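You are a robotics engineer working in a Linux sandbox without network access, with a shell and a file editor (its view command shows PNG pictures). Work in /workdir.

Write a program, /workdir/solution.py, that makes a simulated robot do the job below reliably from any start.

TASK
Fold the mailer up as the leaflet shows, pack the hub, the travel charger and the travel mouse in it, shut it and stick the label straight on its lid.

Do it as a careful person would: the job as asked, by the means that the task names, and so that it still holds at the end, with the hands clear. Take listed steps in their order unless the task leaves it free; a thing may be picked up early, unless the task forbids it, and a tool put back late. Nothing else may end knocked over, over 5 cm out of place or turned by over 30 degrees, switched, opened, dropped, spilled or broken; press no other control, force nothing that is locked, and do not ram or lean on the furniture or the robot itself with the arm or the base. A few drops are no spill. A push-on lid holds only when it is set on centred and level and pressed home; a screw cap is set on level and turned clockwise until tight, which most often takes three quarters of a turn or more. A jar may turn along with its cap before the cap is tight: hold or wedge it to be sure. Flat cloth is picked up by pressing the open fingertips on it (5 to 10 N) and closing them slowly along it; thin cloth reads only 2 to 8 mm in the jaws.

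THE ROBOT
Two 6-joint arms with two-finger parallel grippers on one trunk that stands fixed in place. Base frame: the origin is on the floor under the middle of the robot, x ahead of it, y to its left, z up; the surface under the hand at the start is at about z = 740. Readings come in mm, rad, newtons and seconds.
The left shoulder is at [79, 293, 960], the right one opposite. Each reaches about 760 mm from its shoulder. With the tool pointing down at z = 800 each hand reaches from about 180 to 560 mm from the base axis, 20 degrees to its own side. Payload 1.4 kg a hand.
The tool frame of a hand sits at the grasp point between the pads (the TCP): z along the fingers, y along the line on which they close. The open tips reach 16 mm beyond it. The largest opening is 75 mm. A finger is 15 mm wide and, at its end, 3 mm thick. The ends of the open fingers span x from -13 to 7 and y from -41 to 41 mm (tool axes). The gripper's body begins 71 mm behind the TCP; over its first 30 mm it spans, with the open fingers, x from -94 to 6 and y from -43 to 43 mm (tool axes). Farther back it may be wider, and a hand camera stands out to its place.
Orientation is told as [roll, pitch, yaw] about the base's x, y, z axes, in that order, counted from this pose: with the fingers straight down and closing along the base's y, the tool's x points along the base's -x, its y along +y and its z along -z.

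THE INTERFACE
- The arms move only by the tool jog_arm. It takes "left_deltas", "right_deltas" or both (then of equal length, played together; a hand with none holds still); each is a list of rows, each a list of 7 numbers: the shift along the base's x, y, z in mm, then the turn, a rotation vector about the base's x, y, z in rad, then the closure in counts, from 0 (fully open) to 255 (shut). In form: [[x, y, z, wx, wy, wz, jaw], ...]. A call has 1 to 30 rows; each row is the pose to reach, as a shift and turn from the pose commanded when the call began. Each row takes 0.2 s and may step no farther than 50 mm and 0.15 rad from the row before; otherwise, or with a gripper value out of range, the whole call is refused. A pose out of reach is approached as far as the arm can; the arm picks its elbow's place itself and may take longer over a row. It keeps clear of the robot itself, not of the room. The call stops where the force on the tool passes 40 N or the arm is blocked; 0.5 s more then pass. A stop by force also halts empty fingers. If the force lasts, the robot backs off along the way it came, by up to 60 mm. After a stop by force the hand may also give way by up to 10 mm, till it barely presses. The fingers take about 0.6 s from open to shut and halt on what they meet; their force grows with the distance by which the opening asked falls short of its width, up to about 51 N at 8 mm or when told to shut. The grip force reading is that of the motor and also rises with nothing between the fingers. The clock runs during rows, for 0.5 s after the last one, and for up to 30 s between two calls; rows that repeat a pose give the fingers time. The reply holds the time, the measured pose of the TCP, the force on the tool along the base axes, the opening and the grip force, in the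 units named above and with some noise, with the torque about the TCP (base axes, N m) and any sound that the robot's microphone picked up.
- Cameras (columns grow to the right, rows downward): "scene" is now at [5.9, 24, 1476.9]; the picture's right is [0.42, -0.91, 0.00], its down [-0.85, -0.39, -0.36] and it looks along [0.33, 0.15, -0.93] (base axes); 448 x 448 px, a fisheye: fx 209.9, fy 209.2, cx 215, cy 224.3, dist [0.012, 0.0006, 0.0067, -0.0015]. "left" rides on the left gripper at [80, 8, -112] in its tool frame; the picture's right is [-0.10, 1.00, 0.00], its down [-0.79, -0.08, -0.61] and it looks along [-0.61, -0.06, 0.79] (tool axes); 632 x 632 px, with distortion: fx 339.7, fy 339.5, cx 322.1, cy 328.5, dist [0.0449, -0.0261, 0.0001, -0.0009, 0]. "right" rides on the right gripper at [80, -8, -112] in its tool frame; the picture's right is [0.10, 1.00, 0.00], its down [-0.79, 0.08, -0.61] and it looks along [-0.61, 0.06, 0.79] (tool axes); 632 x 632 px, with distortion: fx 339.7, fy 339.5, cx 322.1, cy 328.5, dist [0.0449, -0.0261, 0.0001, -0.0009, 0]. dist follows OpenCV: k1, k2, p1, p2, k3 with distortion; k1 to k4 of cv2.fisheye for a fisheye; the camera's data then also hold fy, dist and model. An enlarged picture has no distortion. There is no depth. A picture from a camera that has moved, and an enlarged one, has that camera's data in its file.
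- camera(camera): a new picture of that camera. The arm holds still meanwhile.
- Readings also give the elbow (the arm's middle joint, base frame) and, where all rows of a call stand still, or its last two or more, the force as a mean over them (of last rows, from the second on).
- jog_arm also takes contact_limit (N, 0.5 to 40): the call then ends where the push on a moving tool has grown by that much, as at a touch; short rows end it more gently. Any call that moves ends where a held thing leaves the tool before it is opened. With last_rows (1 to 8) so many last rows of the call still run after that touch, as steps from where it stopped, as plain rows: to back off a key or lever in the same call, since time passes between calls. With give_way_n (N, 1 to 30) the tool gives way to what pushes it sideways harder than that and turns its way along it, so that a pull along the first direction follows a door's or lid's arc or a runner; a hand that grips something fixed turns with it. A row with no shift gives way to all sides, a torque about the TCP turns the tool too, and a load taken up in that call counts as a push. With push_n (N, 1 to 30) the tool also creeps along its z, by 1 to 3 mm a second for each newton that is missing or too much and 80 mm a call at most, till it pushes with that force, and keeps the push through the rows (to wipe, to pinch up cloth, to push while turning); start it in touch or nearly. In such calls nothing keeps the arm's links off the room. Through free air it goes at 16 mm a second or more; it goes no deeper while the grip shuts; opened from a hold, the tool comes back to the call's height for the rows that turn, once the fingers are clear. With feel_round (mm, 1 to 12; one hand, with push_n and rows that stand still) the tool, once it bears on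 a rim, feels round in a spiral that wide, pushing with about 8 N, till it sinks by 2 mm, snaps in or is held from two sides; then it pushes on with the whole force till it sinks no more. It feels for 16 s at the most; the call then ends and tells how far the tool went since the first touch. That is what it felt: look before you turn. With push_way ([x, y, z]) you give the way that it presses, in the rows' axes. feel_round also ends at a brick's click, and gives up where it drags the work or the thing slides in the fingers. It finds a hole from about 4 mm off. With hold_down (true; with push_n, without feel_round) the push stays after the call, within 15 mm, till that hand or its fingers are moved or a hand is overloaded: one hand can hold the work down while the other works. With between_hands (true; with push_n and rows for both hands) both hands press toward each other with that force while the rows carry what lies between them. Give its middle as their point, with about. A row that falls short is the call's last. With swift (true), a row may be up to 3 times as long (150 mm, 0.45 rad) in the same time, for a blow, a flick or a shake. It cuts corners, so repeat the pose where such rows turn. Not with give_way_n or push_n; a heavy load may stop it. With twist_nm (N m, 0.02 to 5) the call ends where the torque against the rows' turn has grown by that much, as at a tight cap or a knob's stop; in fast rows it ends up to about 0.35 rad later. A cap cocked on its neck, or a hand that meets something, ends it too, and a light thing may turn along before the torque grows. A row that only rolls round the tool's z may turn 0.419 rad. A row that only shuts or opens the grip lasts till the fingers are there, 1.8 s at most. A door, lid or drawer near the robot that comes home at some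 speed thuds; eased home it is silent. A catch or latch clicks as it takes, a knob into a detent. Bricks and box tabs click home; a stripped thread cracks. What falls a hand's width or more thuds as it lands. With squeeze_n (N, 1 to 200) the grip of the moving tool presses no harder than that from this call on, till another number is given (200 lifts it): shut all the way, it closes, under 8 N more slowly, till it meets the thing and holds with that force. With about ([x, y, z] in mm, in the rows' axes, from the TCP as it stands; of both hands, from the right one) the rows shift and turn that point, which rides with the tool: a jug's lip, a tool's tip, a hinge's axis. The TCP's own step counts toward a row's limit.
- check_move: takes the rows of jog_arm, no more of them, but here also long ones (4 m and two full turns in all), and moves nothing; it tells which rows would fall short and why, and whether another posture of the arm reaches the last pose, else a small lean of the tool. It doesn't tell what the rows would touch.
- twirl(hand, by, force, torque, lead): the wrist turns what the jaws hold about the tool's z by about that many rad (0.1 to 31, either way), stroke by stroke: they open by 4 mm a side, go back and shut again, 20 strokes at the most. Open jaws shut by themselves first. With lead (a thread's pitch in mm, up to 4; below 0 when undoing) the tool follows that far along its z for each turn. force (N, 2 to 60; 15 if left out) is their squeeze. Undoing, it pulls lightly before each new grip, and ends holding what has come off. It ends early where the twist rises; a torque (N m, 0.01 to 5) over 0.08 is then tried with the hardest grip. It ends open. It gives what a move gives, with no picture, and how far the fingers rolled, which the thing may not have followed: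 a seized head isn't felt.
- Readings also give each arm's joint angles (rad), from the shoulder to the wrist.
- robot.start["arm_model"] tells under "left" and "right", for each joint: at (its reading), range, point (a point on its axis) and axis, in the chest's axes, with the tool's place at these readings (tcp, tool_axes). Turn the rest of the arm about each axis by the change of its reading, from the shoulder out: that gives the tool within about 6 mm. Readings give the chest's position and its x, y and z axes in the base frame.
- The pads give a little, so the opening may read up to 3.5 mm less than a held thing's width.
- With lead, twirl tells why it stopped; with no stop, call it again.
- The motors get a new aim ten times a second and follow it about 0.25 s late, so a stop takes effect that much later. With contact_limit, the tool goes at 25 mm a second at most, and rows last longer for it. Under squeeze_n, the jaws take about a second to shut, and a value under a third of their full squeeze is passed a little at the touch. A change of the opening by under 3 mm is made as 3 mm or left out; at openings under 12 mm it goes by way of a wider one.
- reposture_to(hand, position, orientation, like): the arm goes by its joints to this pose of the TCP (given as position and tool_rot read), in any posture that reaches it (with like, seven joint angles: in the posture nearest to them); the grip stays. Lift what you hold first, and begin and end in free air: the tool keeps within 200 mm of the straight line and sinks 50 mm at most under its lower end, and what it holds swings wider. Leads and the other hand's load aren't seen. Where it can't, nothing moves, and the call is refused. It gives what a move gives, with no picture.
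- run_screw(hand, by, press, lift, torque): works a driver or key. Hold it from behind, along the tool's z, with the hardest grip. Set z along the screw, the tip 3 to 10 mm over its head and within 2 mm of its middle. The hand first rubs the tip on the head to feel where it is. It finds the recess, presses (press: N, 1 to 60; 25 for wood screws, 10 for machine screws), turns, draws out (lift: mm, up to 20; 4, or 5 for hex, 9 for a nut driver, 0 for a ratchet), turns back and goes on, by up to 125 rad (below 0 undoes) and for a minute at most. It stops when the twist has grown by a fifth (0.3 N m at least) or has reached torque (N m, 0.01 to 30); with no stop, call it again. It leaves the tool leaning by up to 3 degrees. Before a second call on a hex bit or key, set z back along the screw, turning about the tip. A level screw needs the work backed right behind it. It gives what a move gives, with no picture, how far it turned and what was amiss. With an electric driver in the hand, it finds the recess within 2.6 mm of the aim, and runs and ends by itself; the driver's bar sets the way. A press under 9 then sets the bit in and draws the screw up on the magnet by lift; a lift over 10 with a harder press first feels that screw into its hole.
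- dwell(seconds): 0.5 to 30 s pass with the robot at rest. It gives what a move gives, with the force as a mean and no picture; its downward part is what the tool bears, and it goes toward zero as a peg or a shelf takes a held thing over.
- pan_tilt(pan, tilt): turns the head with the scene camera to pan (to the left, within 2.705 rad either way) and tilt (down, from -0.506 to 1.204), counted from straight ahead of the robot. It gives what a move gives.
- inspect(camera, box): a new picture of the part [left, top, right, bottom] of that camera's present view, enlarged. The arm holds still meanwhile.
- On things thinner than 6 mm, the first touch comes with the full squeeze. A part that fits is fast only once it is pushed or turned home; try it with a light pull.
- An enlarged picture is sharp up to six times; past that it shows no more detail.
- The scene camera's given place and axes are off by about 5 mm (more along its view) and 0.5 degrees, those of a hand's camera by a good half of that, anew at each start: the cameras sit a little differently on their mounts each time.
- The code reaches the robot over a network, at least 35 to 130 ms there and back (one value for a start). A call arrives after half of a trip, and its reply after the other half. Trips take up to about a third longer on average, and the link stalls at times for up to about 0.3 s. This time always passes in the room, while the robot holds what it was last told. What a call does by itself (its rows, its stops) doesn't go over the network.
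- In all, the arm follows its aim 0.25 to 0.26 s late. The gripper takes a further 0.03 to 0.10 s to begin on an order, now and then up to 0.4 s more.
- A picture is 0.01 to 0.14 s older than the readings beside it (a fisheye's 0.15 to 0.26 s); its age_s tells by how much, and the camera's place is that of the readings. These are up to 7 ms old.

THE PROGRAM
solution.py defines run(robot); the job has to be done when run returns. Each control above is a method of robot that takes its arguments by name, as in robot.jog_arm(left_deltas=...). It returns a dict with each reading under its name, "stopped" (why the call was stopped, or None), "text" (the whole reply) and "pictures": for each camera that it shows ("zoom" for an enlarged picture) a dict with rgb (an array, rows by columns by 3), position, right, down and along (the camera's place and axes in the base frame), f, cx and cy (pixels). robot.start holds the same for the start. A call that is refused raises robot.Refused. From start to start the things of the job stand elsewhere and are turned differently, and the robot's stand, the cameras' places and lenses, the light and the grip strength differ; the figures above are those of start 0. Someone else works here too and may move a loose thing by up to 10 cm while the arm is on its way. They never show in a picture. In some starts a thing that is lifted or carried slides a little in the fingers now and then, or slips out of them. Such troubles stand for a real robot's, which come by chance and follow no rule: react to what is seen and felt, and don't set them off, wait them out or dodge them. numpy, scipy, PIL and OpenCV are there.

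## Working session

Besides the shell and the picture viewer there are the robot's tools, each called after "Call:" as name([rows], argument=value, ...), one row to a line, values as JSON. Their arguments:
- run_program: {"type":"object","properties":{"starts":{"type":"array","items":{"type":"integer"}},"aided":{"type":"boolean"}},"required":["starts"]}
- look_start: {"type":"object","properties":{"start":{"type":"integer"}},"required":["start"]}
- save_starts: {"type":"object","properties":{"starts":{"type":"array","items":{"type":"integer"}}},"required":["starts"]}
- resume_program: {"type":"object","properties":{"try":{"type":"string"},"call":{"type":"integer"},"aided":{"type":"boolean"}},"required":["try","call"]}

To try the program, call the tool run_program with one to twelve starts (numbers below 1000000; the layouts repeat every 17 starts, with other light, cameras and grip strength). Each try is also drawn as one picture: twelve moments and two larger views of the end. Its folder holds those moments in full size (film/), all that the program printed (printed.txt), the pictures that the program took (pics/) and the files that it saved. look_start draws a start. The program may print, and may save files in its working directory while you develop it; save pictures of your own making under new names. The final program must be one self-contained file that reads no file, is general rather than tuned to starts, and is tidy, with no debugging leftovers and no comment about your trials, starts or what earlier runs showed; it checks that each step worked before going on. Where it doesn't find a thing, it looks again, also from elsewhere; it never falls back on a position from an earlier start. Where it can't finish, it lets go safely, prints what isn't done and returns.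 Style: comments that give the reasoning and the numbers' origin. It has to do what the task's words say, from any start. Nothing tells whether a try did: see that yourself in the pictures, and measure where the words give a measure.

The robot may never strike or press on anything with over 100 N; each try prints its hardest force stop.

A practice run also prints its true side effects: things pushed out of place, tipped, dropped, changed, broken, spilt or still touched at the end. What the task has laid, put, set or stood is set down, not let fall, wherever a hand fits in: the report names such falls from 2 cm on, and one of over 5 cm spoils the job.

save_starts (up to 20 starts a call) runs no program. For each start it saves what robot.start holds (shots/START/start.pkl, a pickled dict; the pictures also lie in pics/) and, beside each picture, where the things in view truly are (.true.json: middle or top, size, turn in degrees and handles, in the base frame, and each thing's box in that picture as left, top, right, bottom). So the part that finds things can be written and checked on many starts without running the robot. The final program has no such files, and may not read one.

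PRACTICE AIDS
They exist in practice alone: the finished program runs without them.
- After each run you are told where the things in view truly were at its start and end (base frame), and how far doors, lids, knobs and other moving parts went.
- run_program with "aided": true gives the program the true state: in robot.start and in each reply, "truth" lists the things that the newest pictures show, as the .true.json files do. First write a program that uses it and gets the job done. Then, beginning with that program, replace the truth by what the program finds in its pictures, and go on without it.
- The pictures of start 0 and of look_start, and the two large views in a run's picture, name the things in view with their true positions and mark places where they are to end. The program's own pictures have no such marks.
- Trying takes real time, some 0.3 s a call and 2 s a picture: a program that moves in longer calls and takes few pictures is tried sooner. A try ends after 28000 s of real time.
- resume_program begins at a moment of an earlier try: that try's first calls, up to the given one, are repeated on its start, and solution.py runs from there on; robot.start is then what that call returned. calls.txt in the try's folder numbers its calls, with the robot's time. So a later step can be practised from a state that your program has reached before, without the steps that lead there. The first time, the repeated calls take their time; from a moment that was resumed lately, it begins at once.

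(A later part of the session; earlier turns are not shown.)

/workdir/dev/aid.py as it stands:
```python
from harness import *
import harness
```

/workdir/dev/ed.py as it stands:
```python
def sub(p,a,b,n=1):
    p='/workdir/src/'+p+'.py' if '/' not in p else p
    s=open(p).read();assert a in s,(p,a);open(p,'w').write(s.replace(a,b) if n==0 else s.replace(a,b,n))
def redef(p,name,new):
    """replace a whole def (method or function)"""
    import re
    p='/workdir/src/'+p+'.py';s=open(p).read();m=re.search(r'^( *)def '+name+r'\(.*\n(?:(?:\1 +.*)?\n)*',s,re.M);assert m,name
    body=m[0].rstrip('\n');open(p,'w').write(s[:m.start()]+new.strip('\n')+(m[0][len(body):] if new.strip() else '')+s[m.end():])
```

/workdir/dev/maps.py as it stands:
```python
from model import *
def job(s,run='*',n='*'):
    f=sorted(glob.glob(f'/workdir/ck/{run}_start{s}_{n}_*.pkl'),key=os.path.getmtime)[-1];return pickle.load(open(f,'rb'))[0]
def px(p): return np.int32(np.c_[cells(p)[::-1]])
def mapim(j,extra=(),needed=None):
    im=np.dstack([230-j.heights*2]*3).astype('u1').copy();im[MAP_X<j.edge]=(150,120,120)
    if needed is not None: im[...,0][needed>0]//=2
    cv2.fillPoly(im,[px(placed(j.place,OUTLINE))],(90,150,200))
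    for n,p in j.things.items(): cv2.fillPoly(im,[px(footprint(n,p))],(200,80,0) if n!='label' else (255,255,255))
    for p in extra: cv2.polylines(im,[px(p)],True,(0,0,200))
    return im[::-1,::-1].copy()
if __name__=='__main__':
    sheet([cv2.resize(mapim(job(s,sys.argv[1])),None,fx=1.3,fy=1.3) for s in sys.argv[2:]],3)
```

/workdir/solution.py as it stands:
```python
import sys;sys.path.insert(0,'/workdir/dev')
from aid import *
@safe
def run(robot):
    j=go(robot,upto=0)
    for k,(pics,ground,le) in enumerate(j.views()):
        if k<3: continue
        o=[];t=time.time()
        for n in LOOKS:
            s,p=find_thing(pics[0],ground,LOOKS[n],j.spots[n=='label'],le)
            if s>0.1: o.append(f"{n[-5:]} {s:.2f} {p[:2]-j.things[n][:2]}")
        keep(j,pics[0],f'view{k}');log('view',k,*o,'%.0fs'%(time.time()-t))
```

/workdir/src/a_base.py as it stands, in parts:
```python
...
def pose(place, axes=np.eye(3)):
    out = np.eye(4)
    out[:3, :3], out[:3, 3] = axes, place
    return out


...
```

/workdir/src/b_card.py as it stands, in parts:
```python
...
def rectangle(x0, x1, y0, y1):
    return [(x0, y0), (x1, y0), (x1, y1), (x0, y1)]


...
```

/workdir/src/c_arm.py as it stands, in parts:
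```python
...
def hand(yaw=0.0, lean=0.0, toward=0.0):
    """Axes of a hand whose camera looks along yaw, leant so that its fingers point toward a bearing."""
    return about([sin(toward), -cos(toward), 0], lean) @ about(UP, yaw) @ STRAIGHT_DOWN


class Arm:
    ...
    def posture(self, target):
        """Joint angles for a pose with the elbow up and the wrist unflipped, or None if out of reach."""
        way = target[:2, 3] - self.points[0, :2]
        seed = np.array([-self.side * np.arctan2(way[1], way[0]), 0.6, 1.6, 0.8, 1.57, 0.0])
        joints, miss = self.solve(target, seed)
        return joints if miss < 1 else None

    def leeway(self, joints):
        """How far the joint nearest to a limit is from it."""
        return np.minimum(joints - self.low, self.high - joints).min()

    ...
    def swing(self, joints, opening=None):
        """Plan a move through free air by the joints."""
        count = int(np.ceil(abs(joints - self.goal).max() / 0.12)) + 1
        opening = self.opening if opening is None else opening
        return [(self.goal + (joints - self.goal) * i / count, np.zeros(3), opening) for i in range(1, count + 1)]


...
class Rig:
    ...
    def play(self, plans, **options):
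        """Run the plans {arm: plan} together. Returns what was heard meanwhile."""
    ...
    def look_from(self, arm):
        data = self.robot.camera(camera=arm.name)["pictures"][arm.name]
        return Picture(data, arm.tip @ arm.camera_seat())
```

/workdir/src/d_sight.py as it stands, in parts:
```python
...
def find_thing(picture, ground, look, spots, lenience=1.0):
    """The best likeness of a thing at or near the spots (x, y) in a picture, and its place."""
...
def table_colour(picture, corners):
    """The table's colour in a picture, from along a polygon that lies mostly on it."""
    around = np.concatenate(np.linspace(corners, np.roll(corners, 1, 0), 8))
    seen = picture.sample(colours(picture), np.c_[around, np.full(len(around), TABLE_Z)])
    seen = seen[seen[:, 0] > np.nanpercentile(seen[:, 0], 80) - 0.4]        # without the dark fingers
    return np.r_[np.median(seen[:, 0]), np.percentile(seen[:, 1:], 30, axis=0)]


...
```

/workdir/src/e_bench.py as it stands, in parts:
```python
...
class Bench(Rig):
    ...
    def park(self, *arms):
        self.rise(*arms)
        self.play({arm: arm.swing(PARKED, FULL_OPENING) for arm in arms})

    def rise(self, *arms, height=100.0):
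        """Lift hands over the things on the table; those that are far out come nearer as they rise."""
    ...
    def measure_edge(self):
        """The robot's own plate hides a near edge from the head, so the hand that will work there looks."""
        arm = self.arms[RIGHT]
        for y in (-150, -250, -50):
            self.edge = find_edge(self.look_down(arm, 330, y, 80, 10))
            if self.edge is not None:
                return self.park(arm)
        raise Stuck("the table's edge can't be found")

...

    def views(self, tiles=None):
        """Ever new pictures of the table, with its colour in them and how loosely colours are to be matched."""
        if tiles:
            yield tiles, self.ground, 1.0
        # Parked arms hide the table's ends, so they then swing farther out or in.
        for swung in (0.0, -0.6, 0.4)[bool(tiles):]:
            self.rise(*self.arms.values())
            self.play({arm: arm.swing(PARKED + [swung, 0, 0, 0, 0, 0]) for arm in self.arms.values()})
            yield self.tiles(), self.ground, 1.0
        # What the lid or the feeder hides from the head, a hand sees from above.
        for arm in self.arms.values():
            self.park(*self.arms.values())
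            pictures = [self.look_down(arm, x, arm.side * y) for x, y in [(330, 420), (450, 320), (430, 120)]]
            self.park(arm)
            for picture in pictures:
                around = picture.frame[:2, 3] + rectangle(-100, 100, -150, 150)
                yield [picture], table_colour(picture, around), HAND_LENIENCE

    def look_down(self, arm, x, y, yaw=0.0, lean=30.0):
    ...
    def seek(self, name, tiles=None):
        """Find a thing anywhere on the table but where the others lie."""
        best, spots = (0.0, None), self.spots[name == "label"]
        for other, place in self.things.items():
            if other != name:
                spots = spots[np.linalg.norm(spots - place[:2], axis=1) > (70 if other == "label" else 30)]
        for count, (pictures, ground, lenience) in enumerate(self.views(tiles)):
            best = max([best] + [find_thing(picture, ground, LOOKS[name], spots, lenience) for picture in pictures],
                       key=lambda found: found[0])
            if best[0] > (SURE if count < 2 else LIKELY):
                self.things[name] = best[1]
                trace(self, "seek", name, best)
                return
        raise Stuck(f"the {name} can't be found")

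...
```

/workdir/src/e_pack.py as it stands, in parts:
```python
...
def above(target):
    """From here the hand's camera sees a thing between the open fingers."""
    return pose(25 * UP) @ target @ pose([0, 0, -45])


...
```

View /workdir/dev/a.png

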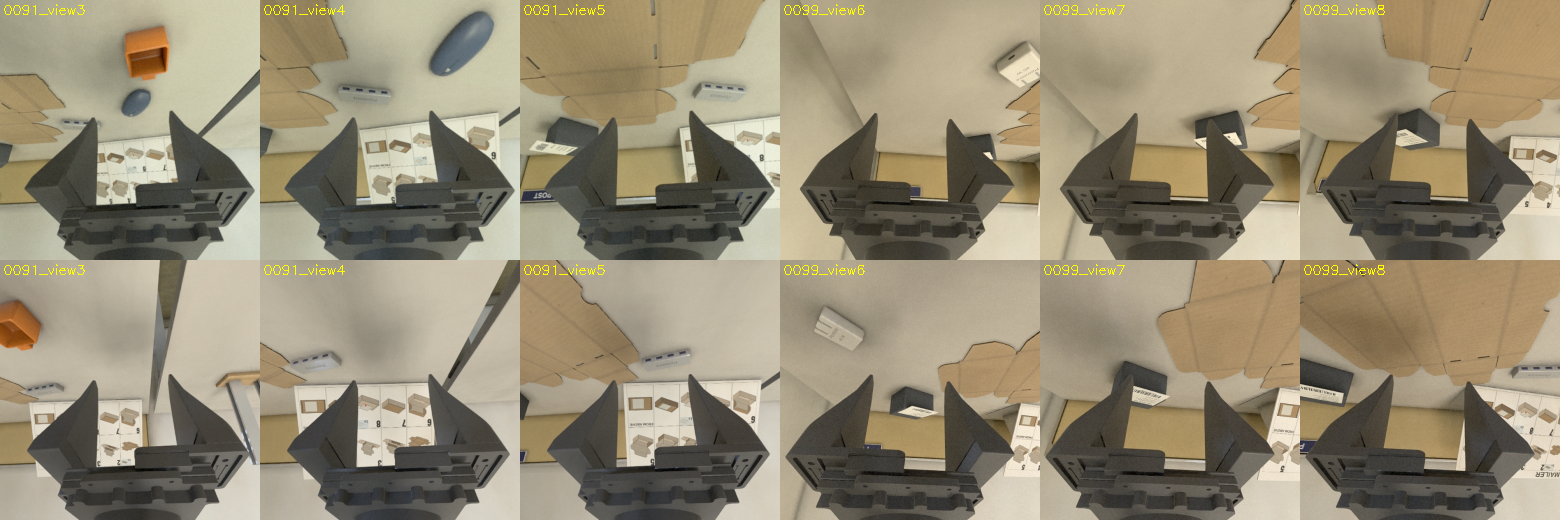

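```bash
cd /workdir && cat > dev/p1.py <<'EOF'
from ed import *
redef('e_bench','views','''
    def views(self, tiles=None):
        """Ever new sets of (picture, the table's colour in it, lenience), each with the likeness that will do."""
        # Parked arms hide the table's ends, so they then swing farther out or in.
        for swung, enough in ((0.0, SURE), (-0.6, SURE), (0.4, LIKELY)):
            if swung or not tiles:
                self.rise(*self.arms.values())
                self.play({arm: arm.swing(PARKED + [swung, 0, 0, 0, 0, 0]) for arm in self.arms.values()})
                tiles = self.tiles()
            yield [(tile, self.ground, 1.0) for tile in tiles], enough
        # What the lid or the feeder hides from the head, a hand sees from above.
        pictures = []
        for arm in self.arms.values():
            pictures += [self.look_down(arm, [x, arm.side * y, 200]) for x, y in [(300, 420), (400, 330), (300, 240)]]
            self.park(arm)
        yield [(picture, table_colour(picture, picture.frame[:2, 3] + rectangle(50, 200, -150, 150)), HAND_LENIENCE)
               for picture in pictures], SURE
''')
redef('e_bench','look_down','''
    def look_down(self, arm, place, yaw=0.0):
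        """A picture from a hand that stands still at a place over the table."""
        plan = arm.swing(arm.posture(pose(TABLE_Z * UP + place, hand(yaw, 10))), FULL_OPENING)
        self.play({arm: plan + plan[-1:] * 3})
        return self.look_from(arm)
''')
sub('e_bench','self.look_down(arm, 330, y, 80, 10)','self.look_down(arm, [330, y, 130], 80)')
sub('e_bench','''        for count, (pictures, ground, lenience) in enumerate(self.views(tiles)):
            best = max([best] + [find_thing(picture, ground, LOOKS[name], spots, lenience) for picture in pictures],
                       key=lambda found: found[0])
            if best[0] > (SURE if count < 2 else LIKELY):
''','''        for views, enough in self.views(tiles):
            finds = [find_thing(picture, ground, LOOKS[name], spots, lenience) for picture, ground, lenience in views]
            best = max(best, *finds, key=lambda found: found[0])
            if best[0] > enough:
''')
EOF
cd dev && python p1.py && python - <<'EOF'
from maps import *
for s in (68,69,72,80):
  j=job(s,'098')
  for a in j.arms.values():
    print([None if (q:=a.posture(pose([x,a.side*y,TABLE_Z+200],hand(0,10)))) is None else round(a.leeway(q),2) for x,y in [(300,420),(400,330),(300,240)]],end=' ')
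  print()
EOF
cd ..; grep -n "posture(" src/*.py | cut -c1-170
```

```text
[np.float64(0.39), np.float64(0.34), np.float64(0.4)] [np.float64(0.47), np.float64(0.46), np.float64(0.48)] 
[np.float64(0.48), np.float64(0.47), np.float64(0.48)] [np.float64(0.45), np.float64(0.44), np.float64(0.46)] 
[np.float64(0.4), np.float64(0.38), np.float64(0.41)] [np.float64(0.44), np.float64(0.42), np.float64(0.44)] 
[np.float64(0.42), np.float64(0.39), np.float64(0.42)] [np.float64(0.43), np.float64(0.41), np.float64(0.44)] 
src/c_arm.py:114:    def posture(self, target):
src/e_bench.py:97:                joints = arm.posture(pose(place + share * (home - place), axes))
src/e_bench.py:159:        plan = arm.swing(arm.posture(pose(TABLE_Z * UP + place, hand(yaw, 10))), FULL_OPENING)
src/e_move.py:45:    joints, points = arm.posture(target), hand_points(target, opening)
src/e_move.py:69:        postures = {arm: arm.posture(target) for arm, (target, _) in targets.items()}
src/e_pack.py:74:        joints = arm.posture(view)
src/e_pack.py:132:        low = [arm.tip_at(step[0])[:3, 3] for step in arm.swing(arm.posture(pose(45 * UP) @ target))]
src/e_pack.py:135:        self.play({arm: arm.swing(arm.solve(pose(height * UP) @ target, arm.posture(pose(45 * UP) @ target))[0])})
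src/f_fold.py:72:        joints = arm.posture(pose([self.edge + 20, self.place[1], TABLE_Z], axes))
```

```bash
cd /workdir && wc -l src/*.py && cat dev/build.py && cat dev/stub.py
```

```text
   168 src/a_base.py
    78 src/b_card.py
   273 src/c_arm.py
   128 src/d_blank.py
   189 src/d_sight.py
   232 src/e_bench.py
   276 src/e_move.py
   191 src/e_pack.py
   381 src/f_fold.py
   146 src/g_shut.py
   175 src/h_label.py
   116 src/i_job.py
  2353 total
"""src/*.py -> one self-contained file (argv[1], default solution.py)"""
import glob,re,sys,ast
parts=[open(f).read().strip('\n') for f in sorted(glob.glob('/workdir/src/*.py'))]
s='\n\n\n'.join(parts)+'\n'
s=re.sub(r'^ *trace\(.*\n','',s,flags=re.M)
assert 'trace' not in s and 'truth' not in s
tree=ast.parse(s)
out=sys.argv[1] if len(sys.argv)>1 else '/workdir/solution.py'
open(out,'w').write(s)
long=[i+1 for i,l in enumerate(s.split('\n')) if len(l)>120]
names=[n.name for n in ast.walk(tree) if isinstance(n,(ast.FunctionDef,ast.ClassDef))]+[t.id for n in tree.body if isinstance(n,ast.Assign) for t in ast.walk(n) if isinstance(t,ast.Name) and isinstance(t.ctx,ast.Store)]+[a.asname or a.name for n in tree.body if isinstance(n,(ast.Import,ast.ImportFrom)) for a in n.names]
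unused=[n for n in set(names) if len(re.findall(r'\b'+n+r'\b',s))<2]
for f in ast.walk(tree):
    if isinstance(f,ast.FunctionDef):
        st={n.id for n in ast.walk(f) if isinstance(n,ast.Name) and isinstance(n.ctx,ast.Store)}|{a.arg for a in f.args.args};ld={n.id for n in ast.walk(f) if isinstance(n,ast.Name) and isinstance(n.ctx,ast.Load)}
        unused+=[f.name+'.'+n for n in st-ld-{'_','self'}]
print(out,s.count('\n'),'lines;',len(long),'long;','unused:',unused)
import sys;sys.path.insert(0,'/workdir/dev')
from aid import *
TRIES[0]=3
@safe
def run(robot): go(robot,snap={'tipped'})
```

```bash
cd /workdir && cat src/c_arm.py
```

```text
# ---------------------------------------------------------------- the arms

JOINTS = [0, 1, 3, 4, 5, 6]         # the third of the seven readings is no joint
STRAIGHT_DOWN = np.diag([-1.0, 1.0, -1.0])
TIP = pose([0, 0, 16])              # poses of a hand are those of the point between its fingers' ends
FULL_OPENING = 75.0
# Joint angles with the hand high up and outside the head camera's view of the table.
PARKED = np.array([-0.55, -0.05, 1.75, 1.40, 1.57, -0.5])
# N m for each rad that a joint lags behind its command, from pressing on the table.
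STIFFNESS = np.array([300.0, 280.0, 250.0, 22.0, 15.0, 10.0])

# An arm's errors: the pose of its foot (6 numbers), the zero of each joint (6), the seat of its
# camera (6) and the sag of each joint (6, rad per N m). USUAL and SPREAD are what is expected.
FOOT, ZERO, SEAT, SAG = (slice(i, i + 6) for i in range(0, 24, 6))
USUAL = np.r_[np.zeros(18), 0, 0.001, 0.0003, 0.007, 0.007, 0]
SPREAD = np.r_[15, 15, 10, 0.02, 0.02, 1e-6, 0.02, 0.02, 0.02, 0.06, 0.06, 0.06,
               3, 3, 4, 0.006, 0.006, 0.006, 1e-6, 0.0005, 0.0007, 0.002, 0.002, 1e-6]
PLAY = np.array([1.5, 0.5, 0.25, 0.3, 0.55, 0.4]) / 1000    # half the backlash of each gear
LINK_KG = np.array([1.47, 0.98, 0.47, 0.4, 0.6])            # rough; the sag is fitted against them


def hand(yaw=0.0, lean=0.0, toward=0.0):
    """Axes of a hand whose camera looks along yaw, leant so that its fingers point toward a bearing."""
    return about([sin(toward), -cos(toward), 0], lean) @ about(UP, yaw) @ STRAIGHT_DOWN


class Arm:
    """The model of one arm: where its fingertips truly are, and what to command to get them somewhere."""

    def __init__(self, start, side):
        self.side, self.name = side, "left" if side == LEFT else "right"
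        model = start["arm_model"][self.name]
        chest = pose(start["chest position"], np.transpose(start["chest axes"]))
        self.zero = np.array(model["at"])[JOINTS]
        self.low, self.high = np.array(model["range"])[JOINTS].T + [[0.02], [-0.02]]
        self.points = carry(chest, np.array(model["point"])[JOINTS])
        self.axes = unit(np.array(model["axis"])[JOINTS] @ chest[:3, :3].T)
        self.tool = chest @ pose(model["tcp"], Rotation.from_matrix(np.transpose(model["tool_axes"])).as_matrix())
        self.errors = USUAL.copy()
        self.sightings = []
        self.finger_ends = []
        self.opening = FULL_OPENING
        self.read(start)
        self.mount = invert(self.reading) @ Picture(start["pictures"][self.name]).told
        self.goal = self.joints.copy()      # where the joints are meant to be ...
        self.push = np.zeros(3)             # ... the force meant for the fingertips there ...
        self.command = self.reading         # ... and the pose of the TCP that was asked for that
        self.trim = np.zeros(3)             # added to each command, for what the tool rests off it
        self.slack = np.zeros(6)            # how far each link trails its motor within the backlash

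    def read(self, reply):
        turned = Rotation.from_euler("xyz", reply[self.name + "_tool_rot"]).as_matrix()
        self.reading = pose(reply[self.name + "_position"], turned @ STRAIGHT_DOWN)
        self.gap = reply[self.name + "_opening"]
        self.force = np.array(reply.get(self.name + "_mean force", reply[self.name + "_ft_force"]))
        # The pose is read more finely than the joints are, so the joints are worked out from it.
        coarse = np.array(reply[self.name + "_joint angles"])[JOINTS]
        self.joints = self.solve(self.reading, coarse, lambda q: self.chain(q)[0], limited=False)[0]

    def chain(self, joints):
        """The TCP's pose as it would be read, and a point on and the direction of each joint's axis."""
        axes, place = np.eye(3), np.zeros(3)
        points, ways = np.empty((6, 3)), np.empty((6, 3))
        for i in range(6):
            points[i], ways[i] = axes @ self.points[i] + place, axes @ self.axes[i]
            axes = axes @ turn(self.axes[i] * (joints[i] - self.zero[i]))
            place = points[i] - axes @ self.points[i]
        return pose(place, axes) @ self.tool, points, ways

    def weight(self, joints):
        """The torque of the arm's own weight on each joint."""
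        tool, points, ways = self.chain(joints)
        middles = np.r_[(points[1:4] + points[2:5]) / 2, points[5:], [carry(tool, [-44, 0, -90])]]
        mass = np.cumsum(LINK_KG[::-1])[::-1, None]
        lever = np.cumsum((middles * LINK_KG[:, None])[::-1], 0)[::-1] - mass * points[1:]
        return np.r_[0, 0.00981 * (lever[:, 0] * ways[1:, 1] - lever[:, 1] * ways[1:, 0])]

    def tip_at(self, joints, errors=None):
        """Where the fingertips truly are when the joints read so."""
        errors = self.errors if errors is None else errors
        foot = pose(self.points[0]) @ nudge(errors[FOOT]) @ pose(-self.points[0])
        return foot @ self.chain(joints + errors[ZERO] + errors[SAG] * self.weight(joints))[0] @ TIP

    def camera_seat(self, errors=None):
        """The pose of the hand's camera, from the fingertips."""
        return invert(TIP) @ self.mount @ nudge((self.errors if errors is None else errors)[SEAT])

    @property
    def tip(self):
        return self.tip_at(self.joints - self.slack)

    @property
    def aim(self):
        return self.tip_at(self.goal)

    def solve(self, target, joints, forward=None, limited=True):
        """Joint angles near the given ones for a pose, and by how much (mm) they miss it."""
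        forward = forward or self.tip_at
        for _ in range(40):
            now = forward(joints)
            # A turn is weighed by the 200 mm from the wrist to the fingers.
            miss = np.r_[target[:3, 3] - now[:3, 3], 200 * turn_vector(target[:3, :3] @ now[:3, :3].T)]
            if miss @ miss < 0.002:
                break
            tool, points, ways = self.chain(joints)
            slopes = np.c_[np.cross(ways, tool[:3, 3] - points), 200 * ways]
            step = np.linalg.solve(slopes @ slopes.T + 25 * np.eye(6), slopes @ miss)
            joints = joints + step * min(1, 0.4 / (abs(step).max() + 1e-9))
            if limited:
                joints = np.clip(joints, self.low, self.high)
        return joints, np.linalg.norm(miss)

    def posture(self, target):
        """Joint angles for a pose with the elbow up and the wrist unflipped, or None if out of reach."""
        way = target[:2, 3] - self.points[0, :2]
        seed = np.array([-self.side * np.arctan2(way[1], way[0]), 0.6, 1.6, 0.8, 1.57, 0.0])
        joints, miss = self.solve(target, seed)
        return joints if miss < 1 else None

    def leeway(self, joints):
        """How far the joint nearest to a limit is from it."""
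        return np.minimum(joints - self.low, self.high - joints).min()

    def asked(self, joints, push):
        """The pose to command so that the soft joints press with that force where they are stopped."""
        tool, points, ways = self.chain(joints)
        torques = np.cross(ways, (tool @ TIP)[:3, 3] - points) @ push / 1000
        return pose(self.trim) @ self.chain(np.clip(joints + torques / STIFFNESS, self.low, self.high))[0]

    def row(self, to, opening):
        """The row of jog_arm for a pose of the TCP and an opening."""
        swing = turn_vector(to[:3, :3] @ self.command[:3, :3].T)
        return np.r_[(to - self.command)[:3, 3], swing, np.clip(255 * (1 - opening / FULL_OPENING), 0, 255)].tolist()

    # A plan is a list of steps (joints, push, opening), one for each 0.2 s.

    def along(self, poses, speed=100.0, push=(0, 0, 0), opening=None):
        """Plan straight lines through the poses at a speed (mm/s); push and opening may be one for each."""
        pushes = np.broadcast_to(np.asarray(push, float), (len(poses), 3))
        openings = np.broadcast_to(self.opening if opening is None else opening, len(poses))
        plan, joints, last = [], self.goal, (self.aim, self.push, self.opening)
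        for now in zip(poses, pushes, openings):
            far, wide = apart(last[0], now[0])
            # A push grows by 3 N a step at most, so that it doesn't come as a blow.
            count = int(np.ceil(max(max(far, 200 * wide) / (0.2 * speed), np.linalg.norm(now[1] - last[1]) / 3, 1)))
            for share in np.arange(1, count + 1) / count:
                joints, miss = self.solve(blend(last[0], now[0], share), joints)
                if miss > 6:
                    raise Stuck(f"the {self.name} hand can't reach {np.round(now[0][:3, 3])}")
                plan.append((joints, last[1] + share * (now[1] - last[1]), last[2] + share * (now[2] - last[2])))
            last = now
        return plan

    def swing(self, joints, opening=None):
        """Plan a move through free air by the joints."""
        count = int(np.ceil(abs(joints - self.goal).max() / 0.12)) + 1
        opening = self.opening if opening is None else opening
        return [(self.goal + (joints - self.goal) * i / count, np.zeros(3), opening) for i in range(1, count + 1)]


def shorten(steps):
    """Divide steps {arm: (pose, opening)} so that none is longer than a row may be: 50 mm and 0.15 rad."""
    out, last = [], {arm: arm.command for arm in steps[0]}
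    for step in steps:
        parts = int(max(max(np.divide(apart(last[arm], step[arm][0]), (48, 0.145))) for arm in step)) + 1
        out += [{arm: (blend(last[arm], to, (k + 1) / parts), opening) for arm, (to, opening) in step.items()}
                for k in range(parts)]
        last = {arm: step[arm][0] for arm in step}
    return out


def harmless(stopped, heard):
    """Whether a move may go on, given why its last call was stopped and the text of all its calls."""
    if not stopped:
        # A push is asked for as a pose beyond the work, so it may fall a little short without harm.
        misses = [float(miss) for miss in re.findall(r"short by ([\d.]+) mm", heard)]
        return len(misses) < 20 and max(misses, default=0) < 25
    if "left the tool" in stopped:      # card that gives way between the jaws is taken for a dropped thing
        return heard.count("left the tool") < 9
    # Card that lands on its edge makes the force peak for a moment. What is truly in the way stops the hand again.
    return "passed its limit" in stopped and heard.count("passed its limit") < 2


class Rig:
    """The robot, with the errors of its arms and cameras taken out."""

    def __init__(self, robot):
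        self.robot = robot
        self.arms = {side: Arm(robot.start, side) for side in SIDES}
        self.reply = robot.start
        self.head = None                # the head camera's whole picture; the head then stays put

    def note(self, reply):
        self.reply = reply
        for arm in self.arms.values():
            arm.read(reply)
        return reply

    def anchor(self, arm):
        """Command the pose that the arm is in: rows count from the command, so it has to be known."""
        turned = Rotation.from_matrix(arm.reading[:3, :3] @ STRAIGHT_DOWN).as_euler("xyz")
        arm.command = arm.reading
        try:
            self.note(self.robot.reposture_to(hand=arm.name, position=arm.command[:3, 3].tolist(),
                                              orientation=turned.tolist(),
                                              like=self.reply[arm.name + "_joint angles"]))
        except self.robot.Refused:
            pass                        # the reading is within a millimetre or two of the command

    def play(self, plans, **options):
        """Run the plans {arm: plan} together. Returns what was heard meanwhile."""
        plans = {arm: plans.get(arm, [(arm.goal, arm.push, arm.opening)]) for arm in self.arms.values()}
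        steps = [{} for _ in range(max(len(plan) for plan in plans.values()))]
        for arm, plan in plans.items():
            for i, step in enumerate(steps):
                joints, arm.push, arm.opening = plan[min(i, len(plan) - 1)]
                arm.slack, arm.goal = np.clip(arm.slack + joints - arm.goal, -PLAY, PLAY), joints
                step[arm] = arm.asked(joints, arm.push), arm.opening
        heard = ""
        while steps:
            steps = shorten(steps)
            reply = self.note(self.robot.jog_arm(
                **{arm.name + "_deltas": [arm.row(*step[arm]) for step in steps[:30]] for arm in plans}, **options))
            heard, stopped = heard + reply["text"], reply["stopped"]
            # A call ends with the row in which it is stopped or falls short.
            row = re.search(r"(?:stopped in|as the arm can:) row (\d+)", reply["text"])
            done = int(row[1]) if row else len(steps[:30])
            for arm in plans:
                arm.command = steps[done - 1][arm][0]
                if stopped or arm.name + " hand out of reach" in reply["text"]:
                    self.anchor(arm)
            if not harmless(stopped, heard):
                for arm in plans:
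                    arm.goal, arm.push = arm.joints.copy(), np.zeros(3)
                raise Stuck(f"a move ended early ({(stopped or 'out of reach').split(' (the')[0]})")
            steps = steps[done - bool(stopped):]
        return heard

    def move(self, arm, poses, speed=100.0, push=(0, 0, 0), opening=None, **options):
        return self.play({arm: arm.along(poses, speed, push, opening)}, **options)

    def settle(self, *arms):
        """In free air, take out what the hands have come to rest off their aims."""
        for _ in range(2):
            off = {arm: arm.aim[:3, 3] - arm.tip[:3, 3] for arm in arms}
            arms = [arm for arm in arms if np.linalg.norm(off[arm]) > 1.2]
            for arm in arms:
                arm.trim = np.clip(arm.trim + 0.8 * off[arm], -12, 12)
            if arms:
                self.play({arm: arm.along([arm.aim]) * 2 for arm in arms})

    def rest(self, seconds=0.5):
        self.note(self.robot.dwell(seconds=seconds))

    def aim_head(self, pan=0.0, tilt=1.1):
        self.note(self.robot.pan_tilt(pan=pan, tilt=tilt))
        self.rest()
        self.head = Picture(self.robot.camera(camera="scene")["pictures"]["scene"])

    def look(self, points):
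        """An enlarged picture from the head that takes in the points."""
        at = self.head.pixels(points)
        size = self.head.rgb.shape[0]
        half = min(max(np.ptp(at, axis=0).max() / 2 + 2, 20), size / 2)
        middle = np.clip((at.min(0) + at.max(0)) / 2, half, size - half)
        box = [int(v) for v in np.r_[middle - half, middle + half].round()]
        return Picture(self.robot.inspect(camera="scene", box=box)["pictures"]["zoom"], self.head.frame)

    def look_from(self, arm):
        data = self.robot.camera(camera=arm.name)["pictures"][arm.name]
        return Picture(data, arm.tip @ arm.camera_seat())
```

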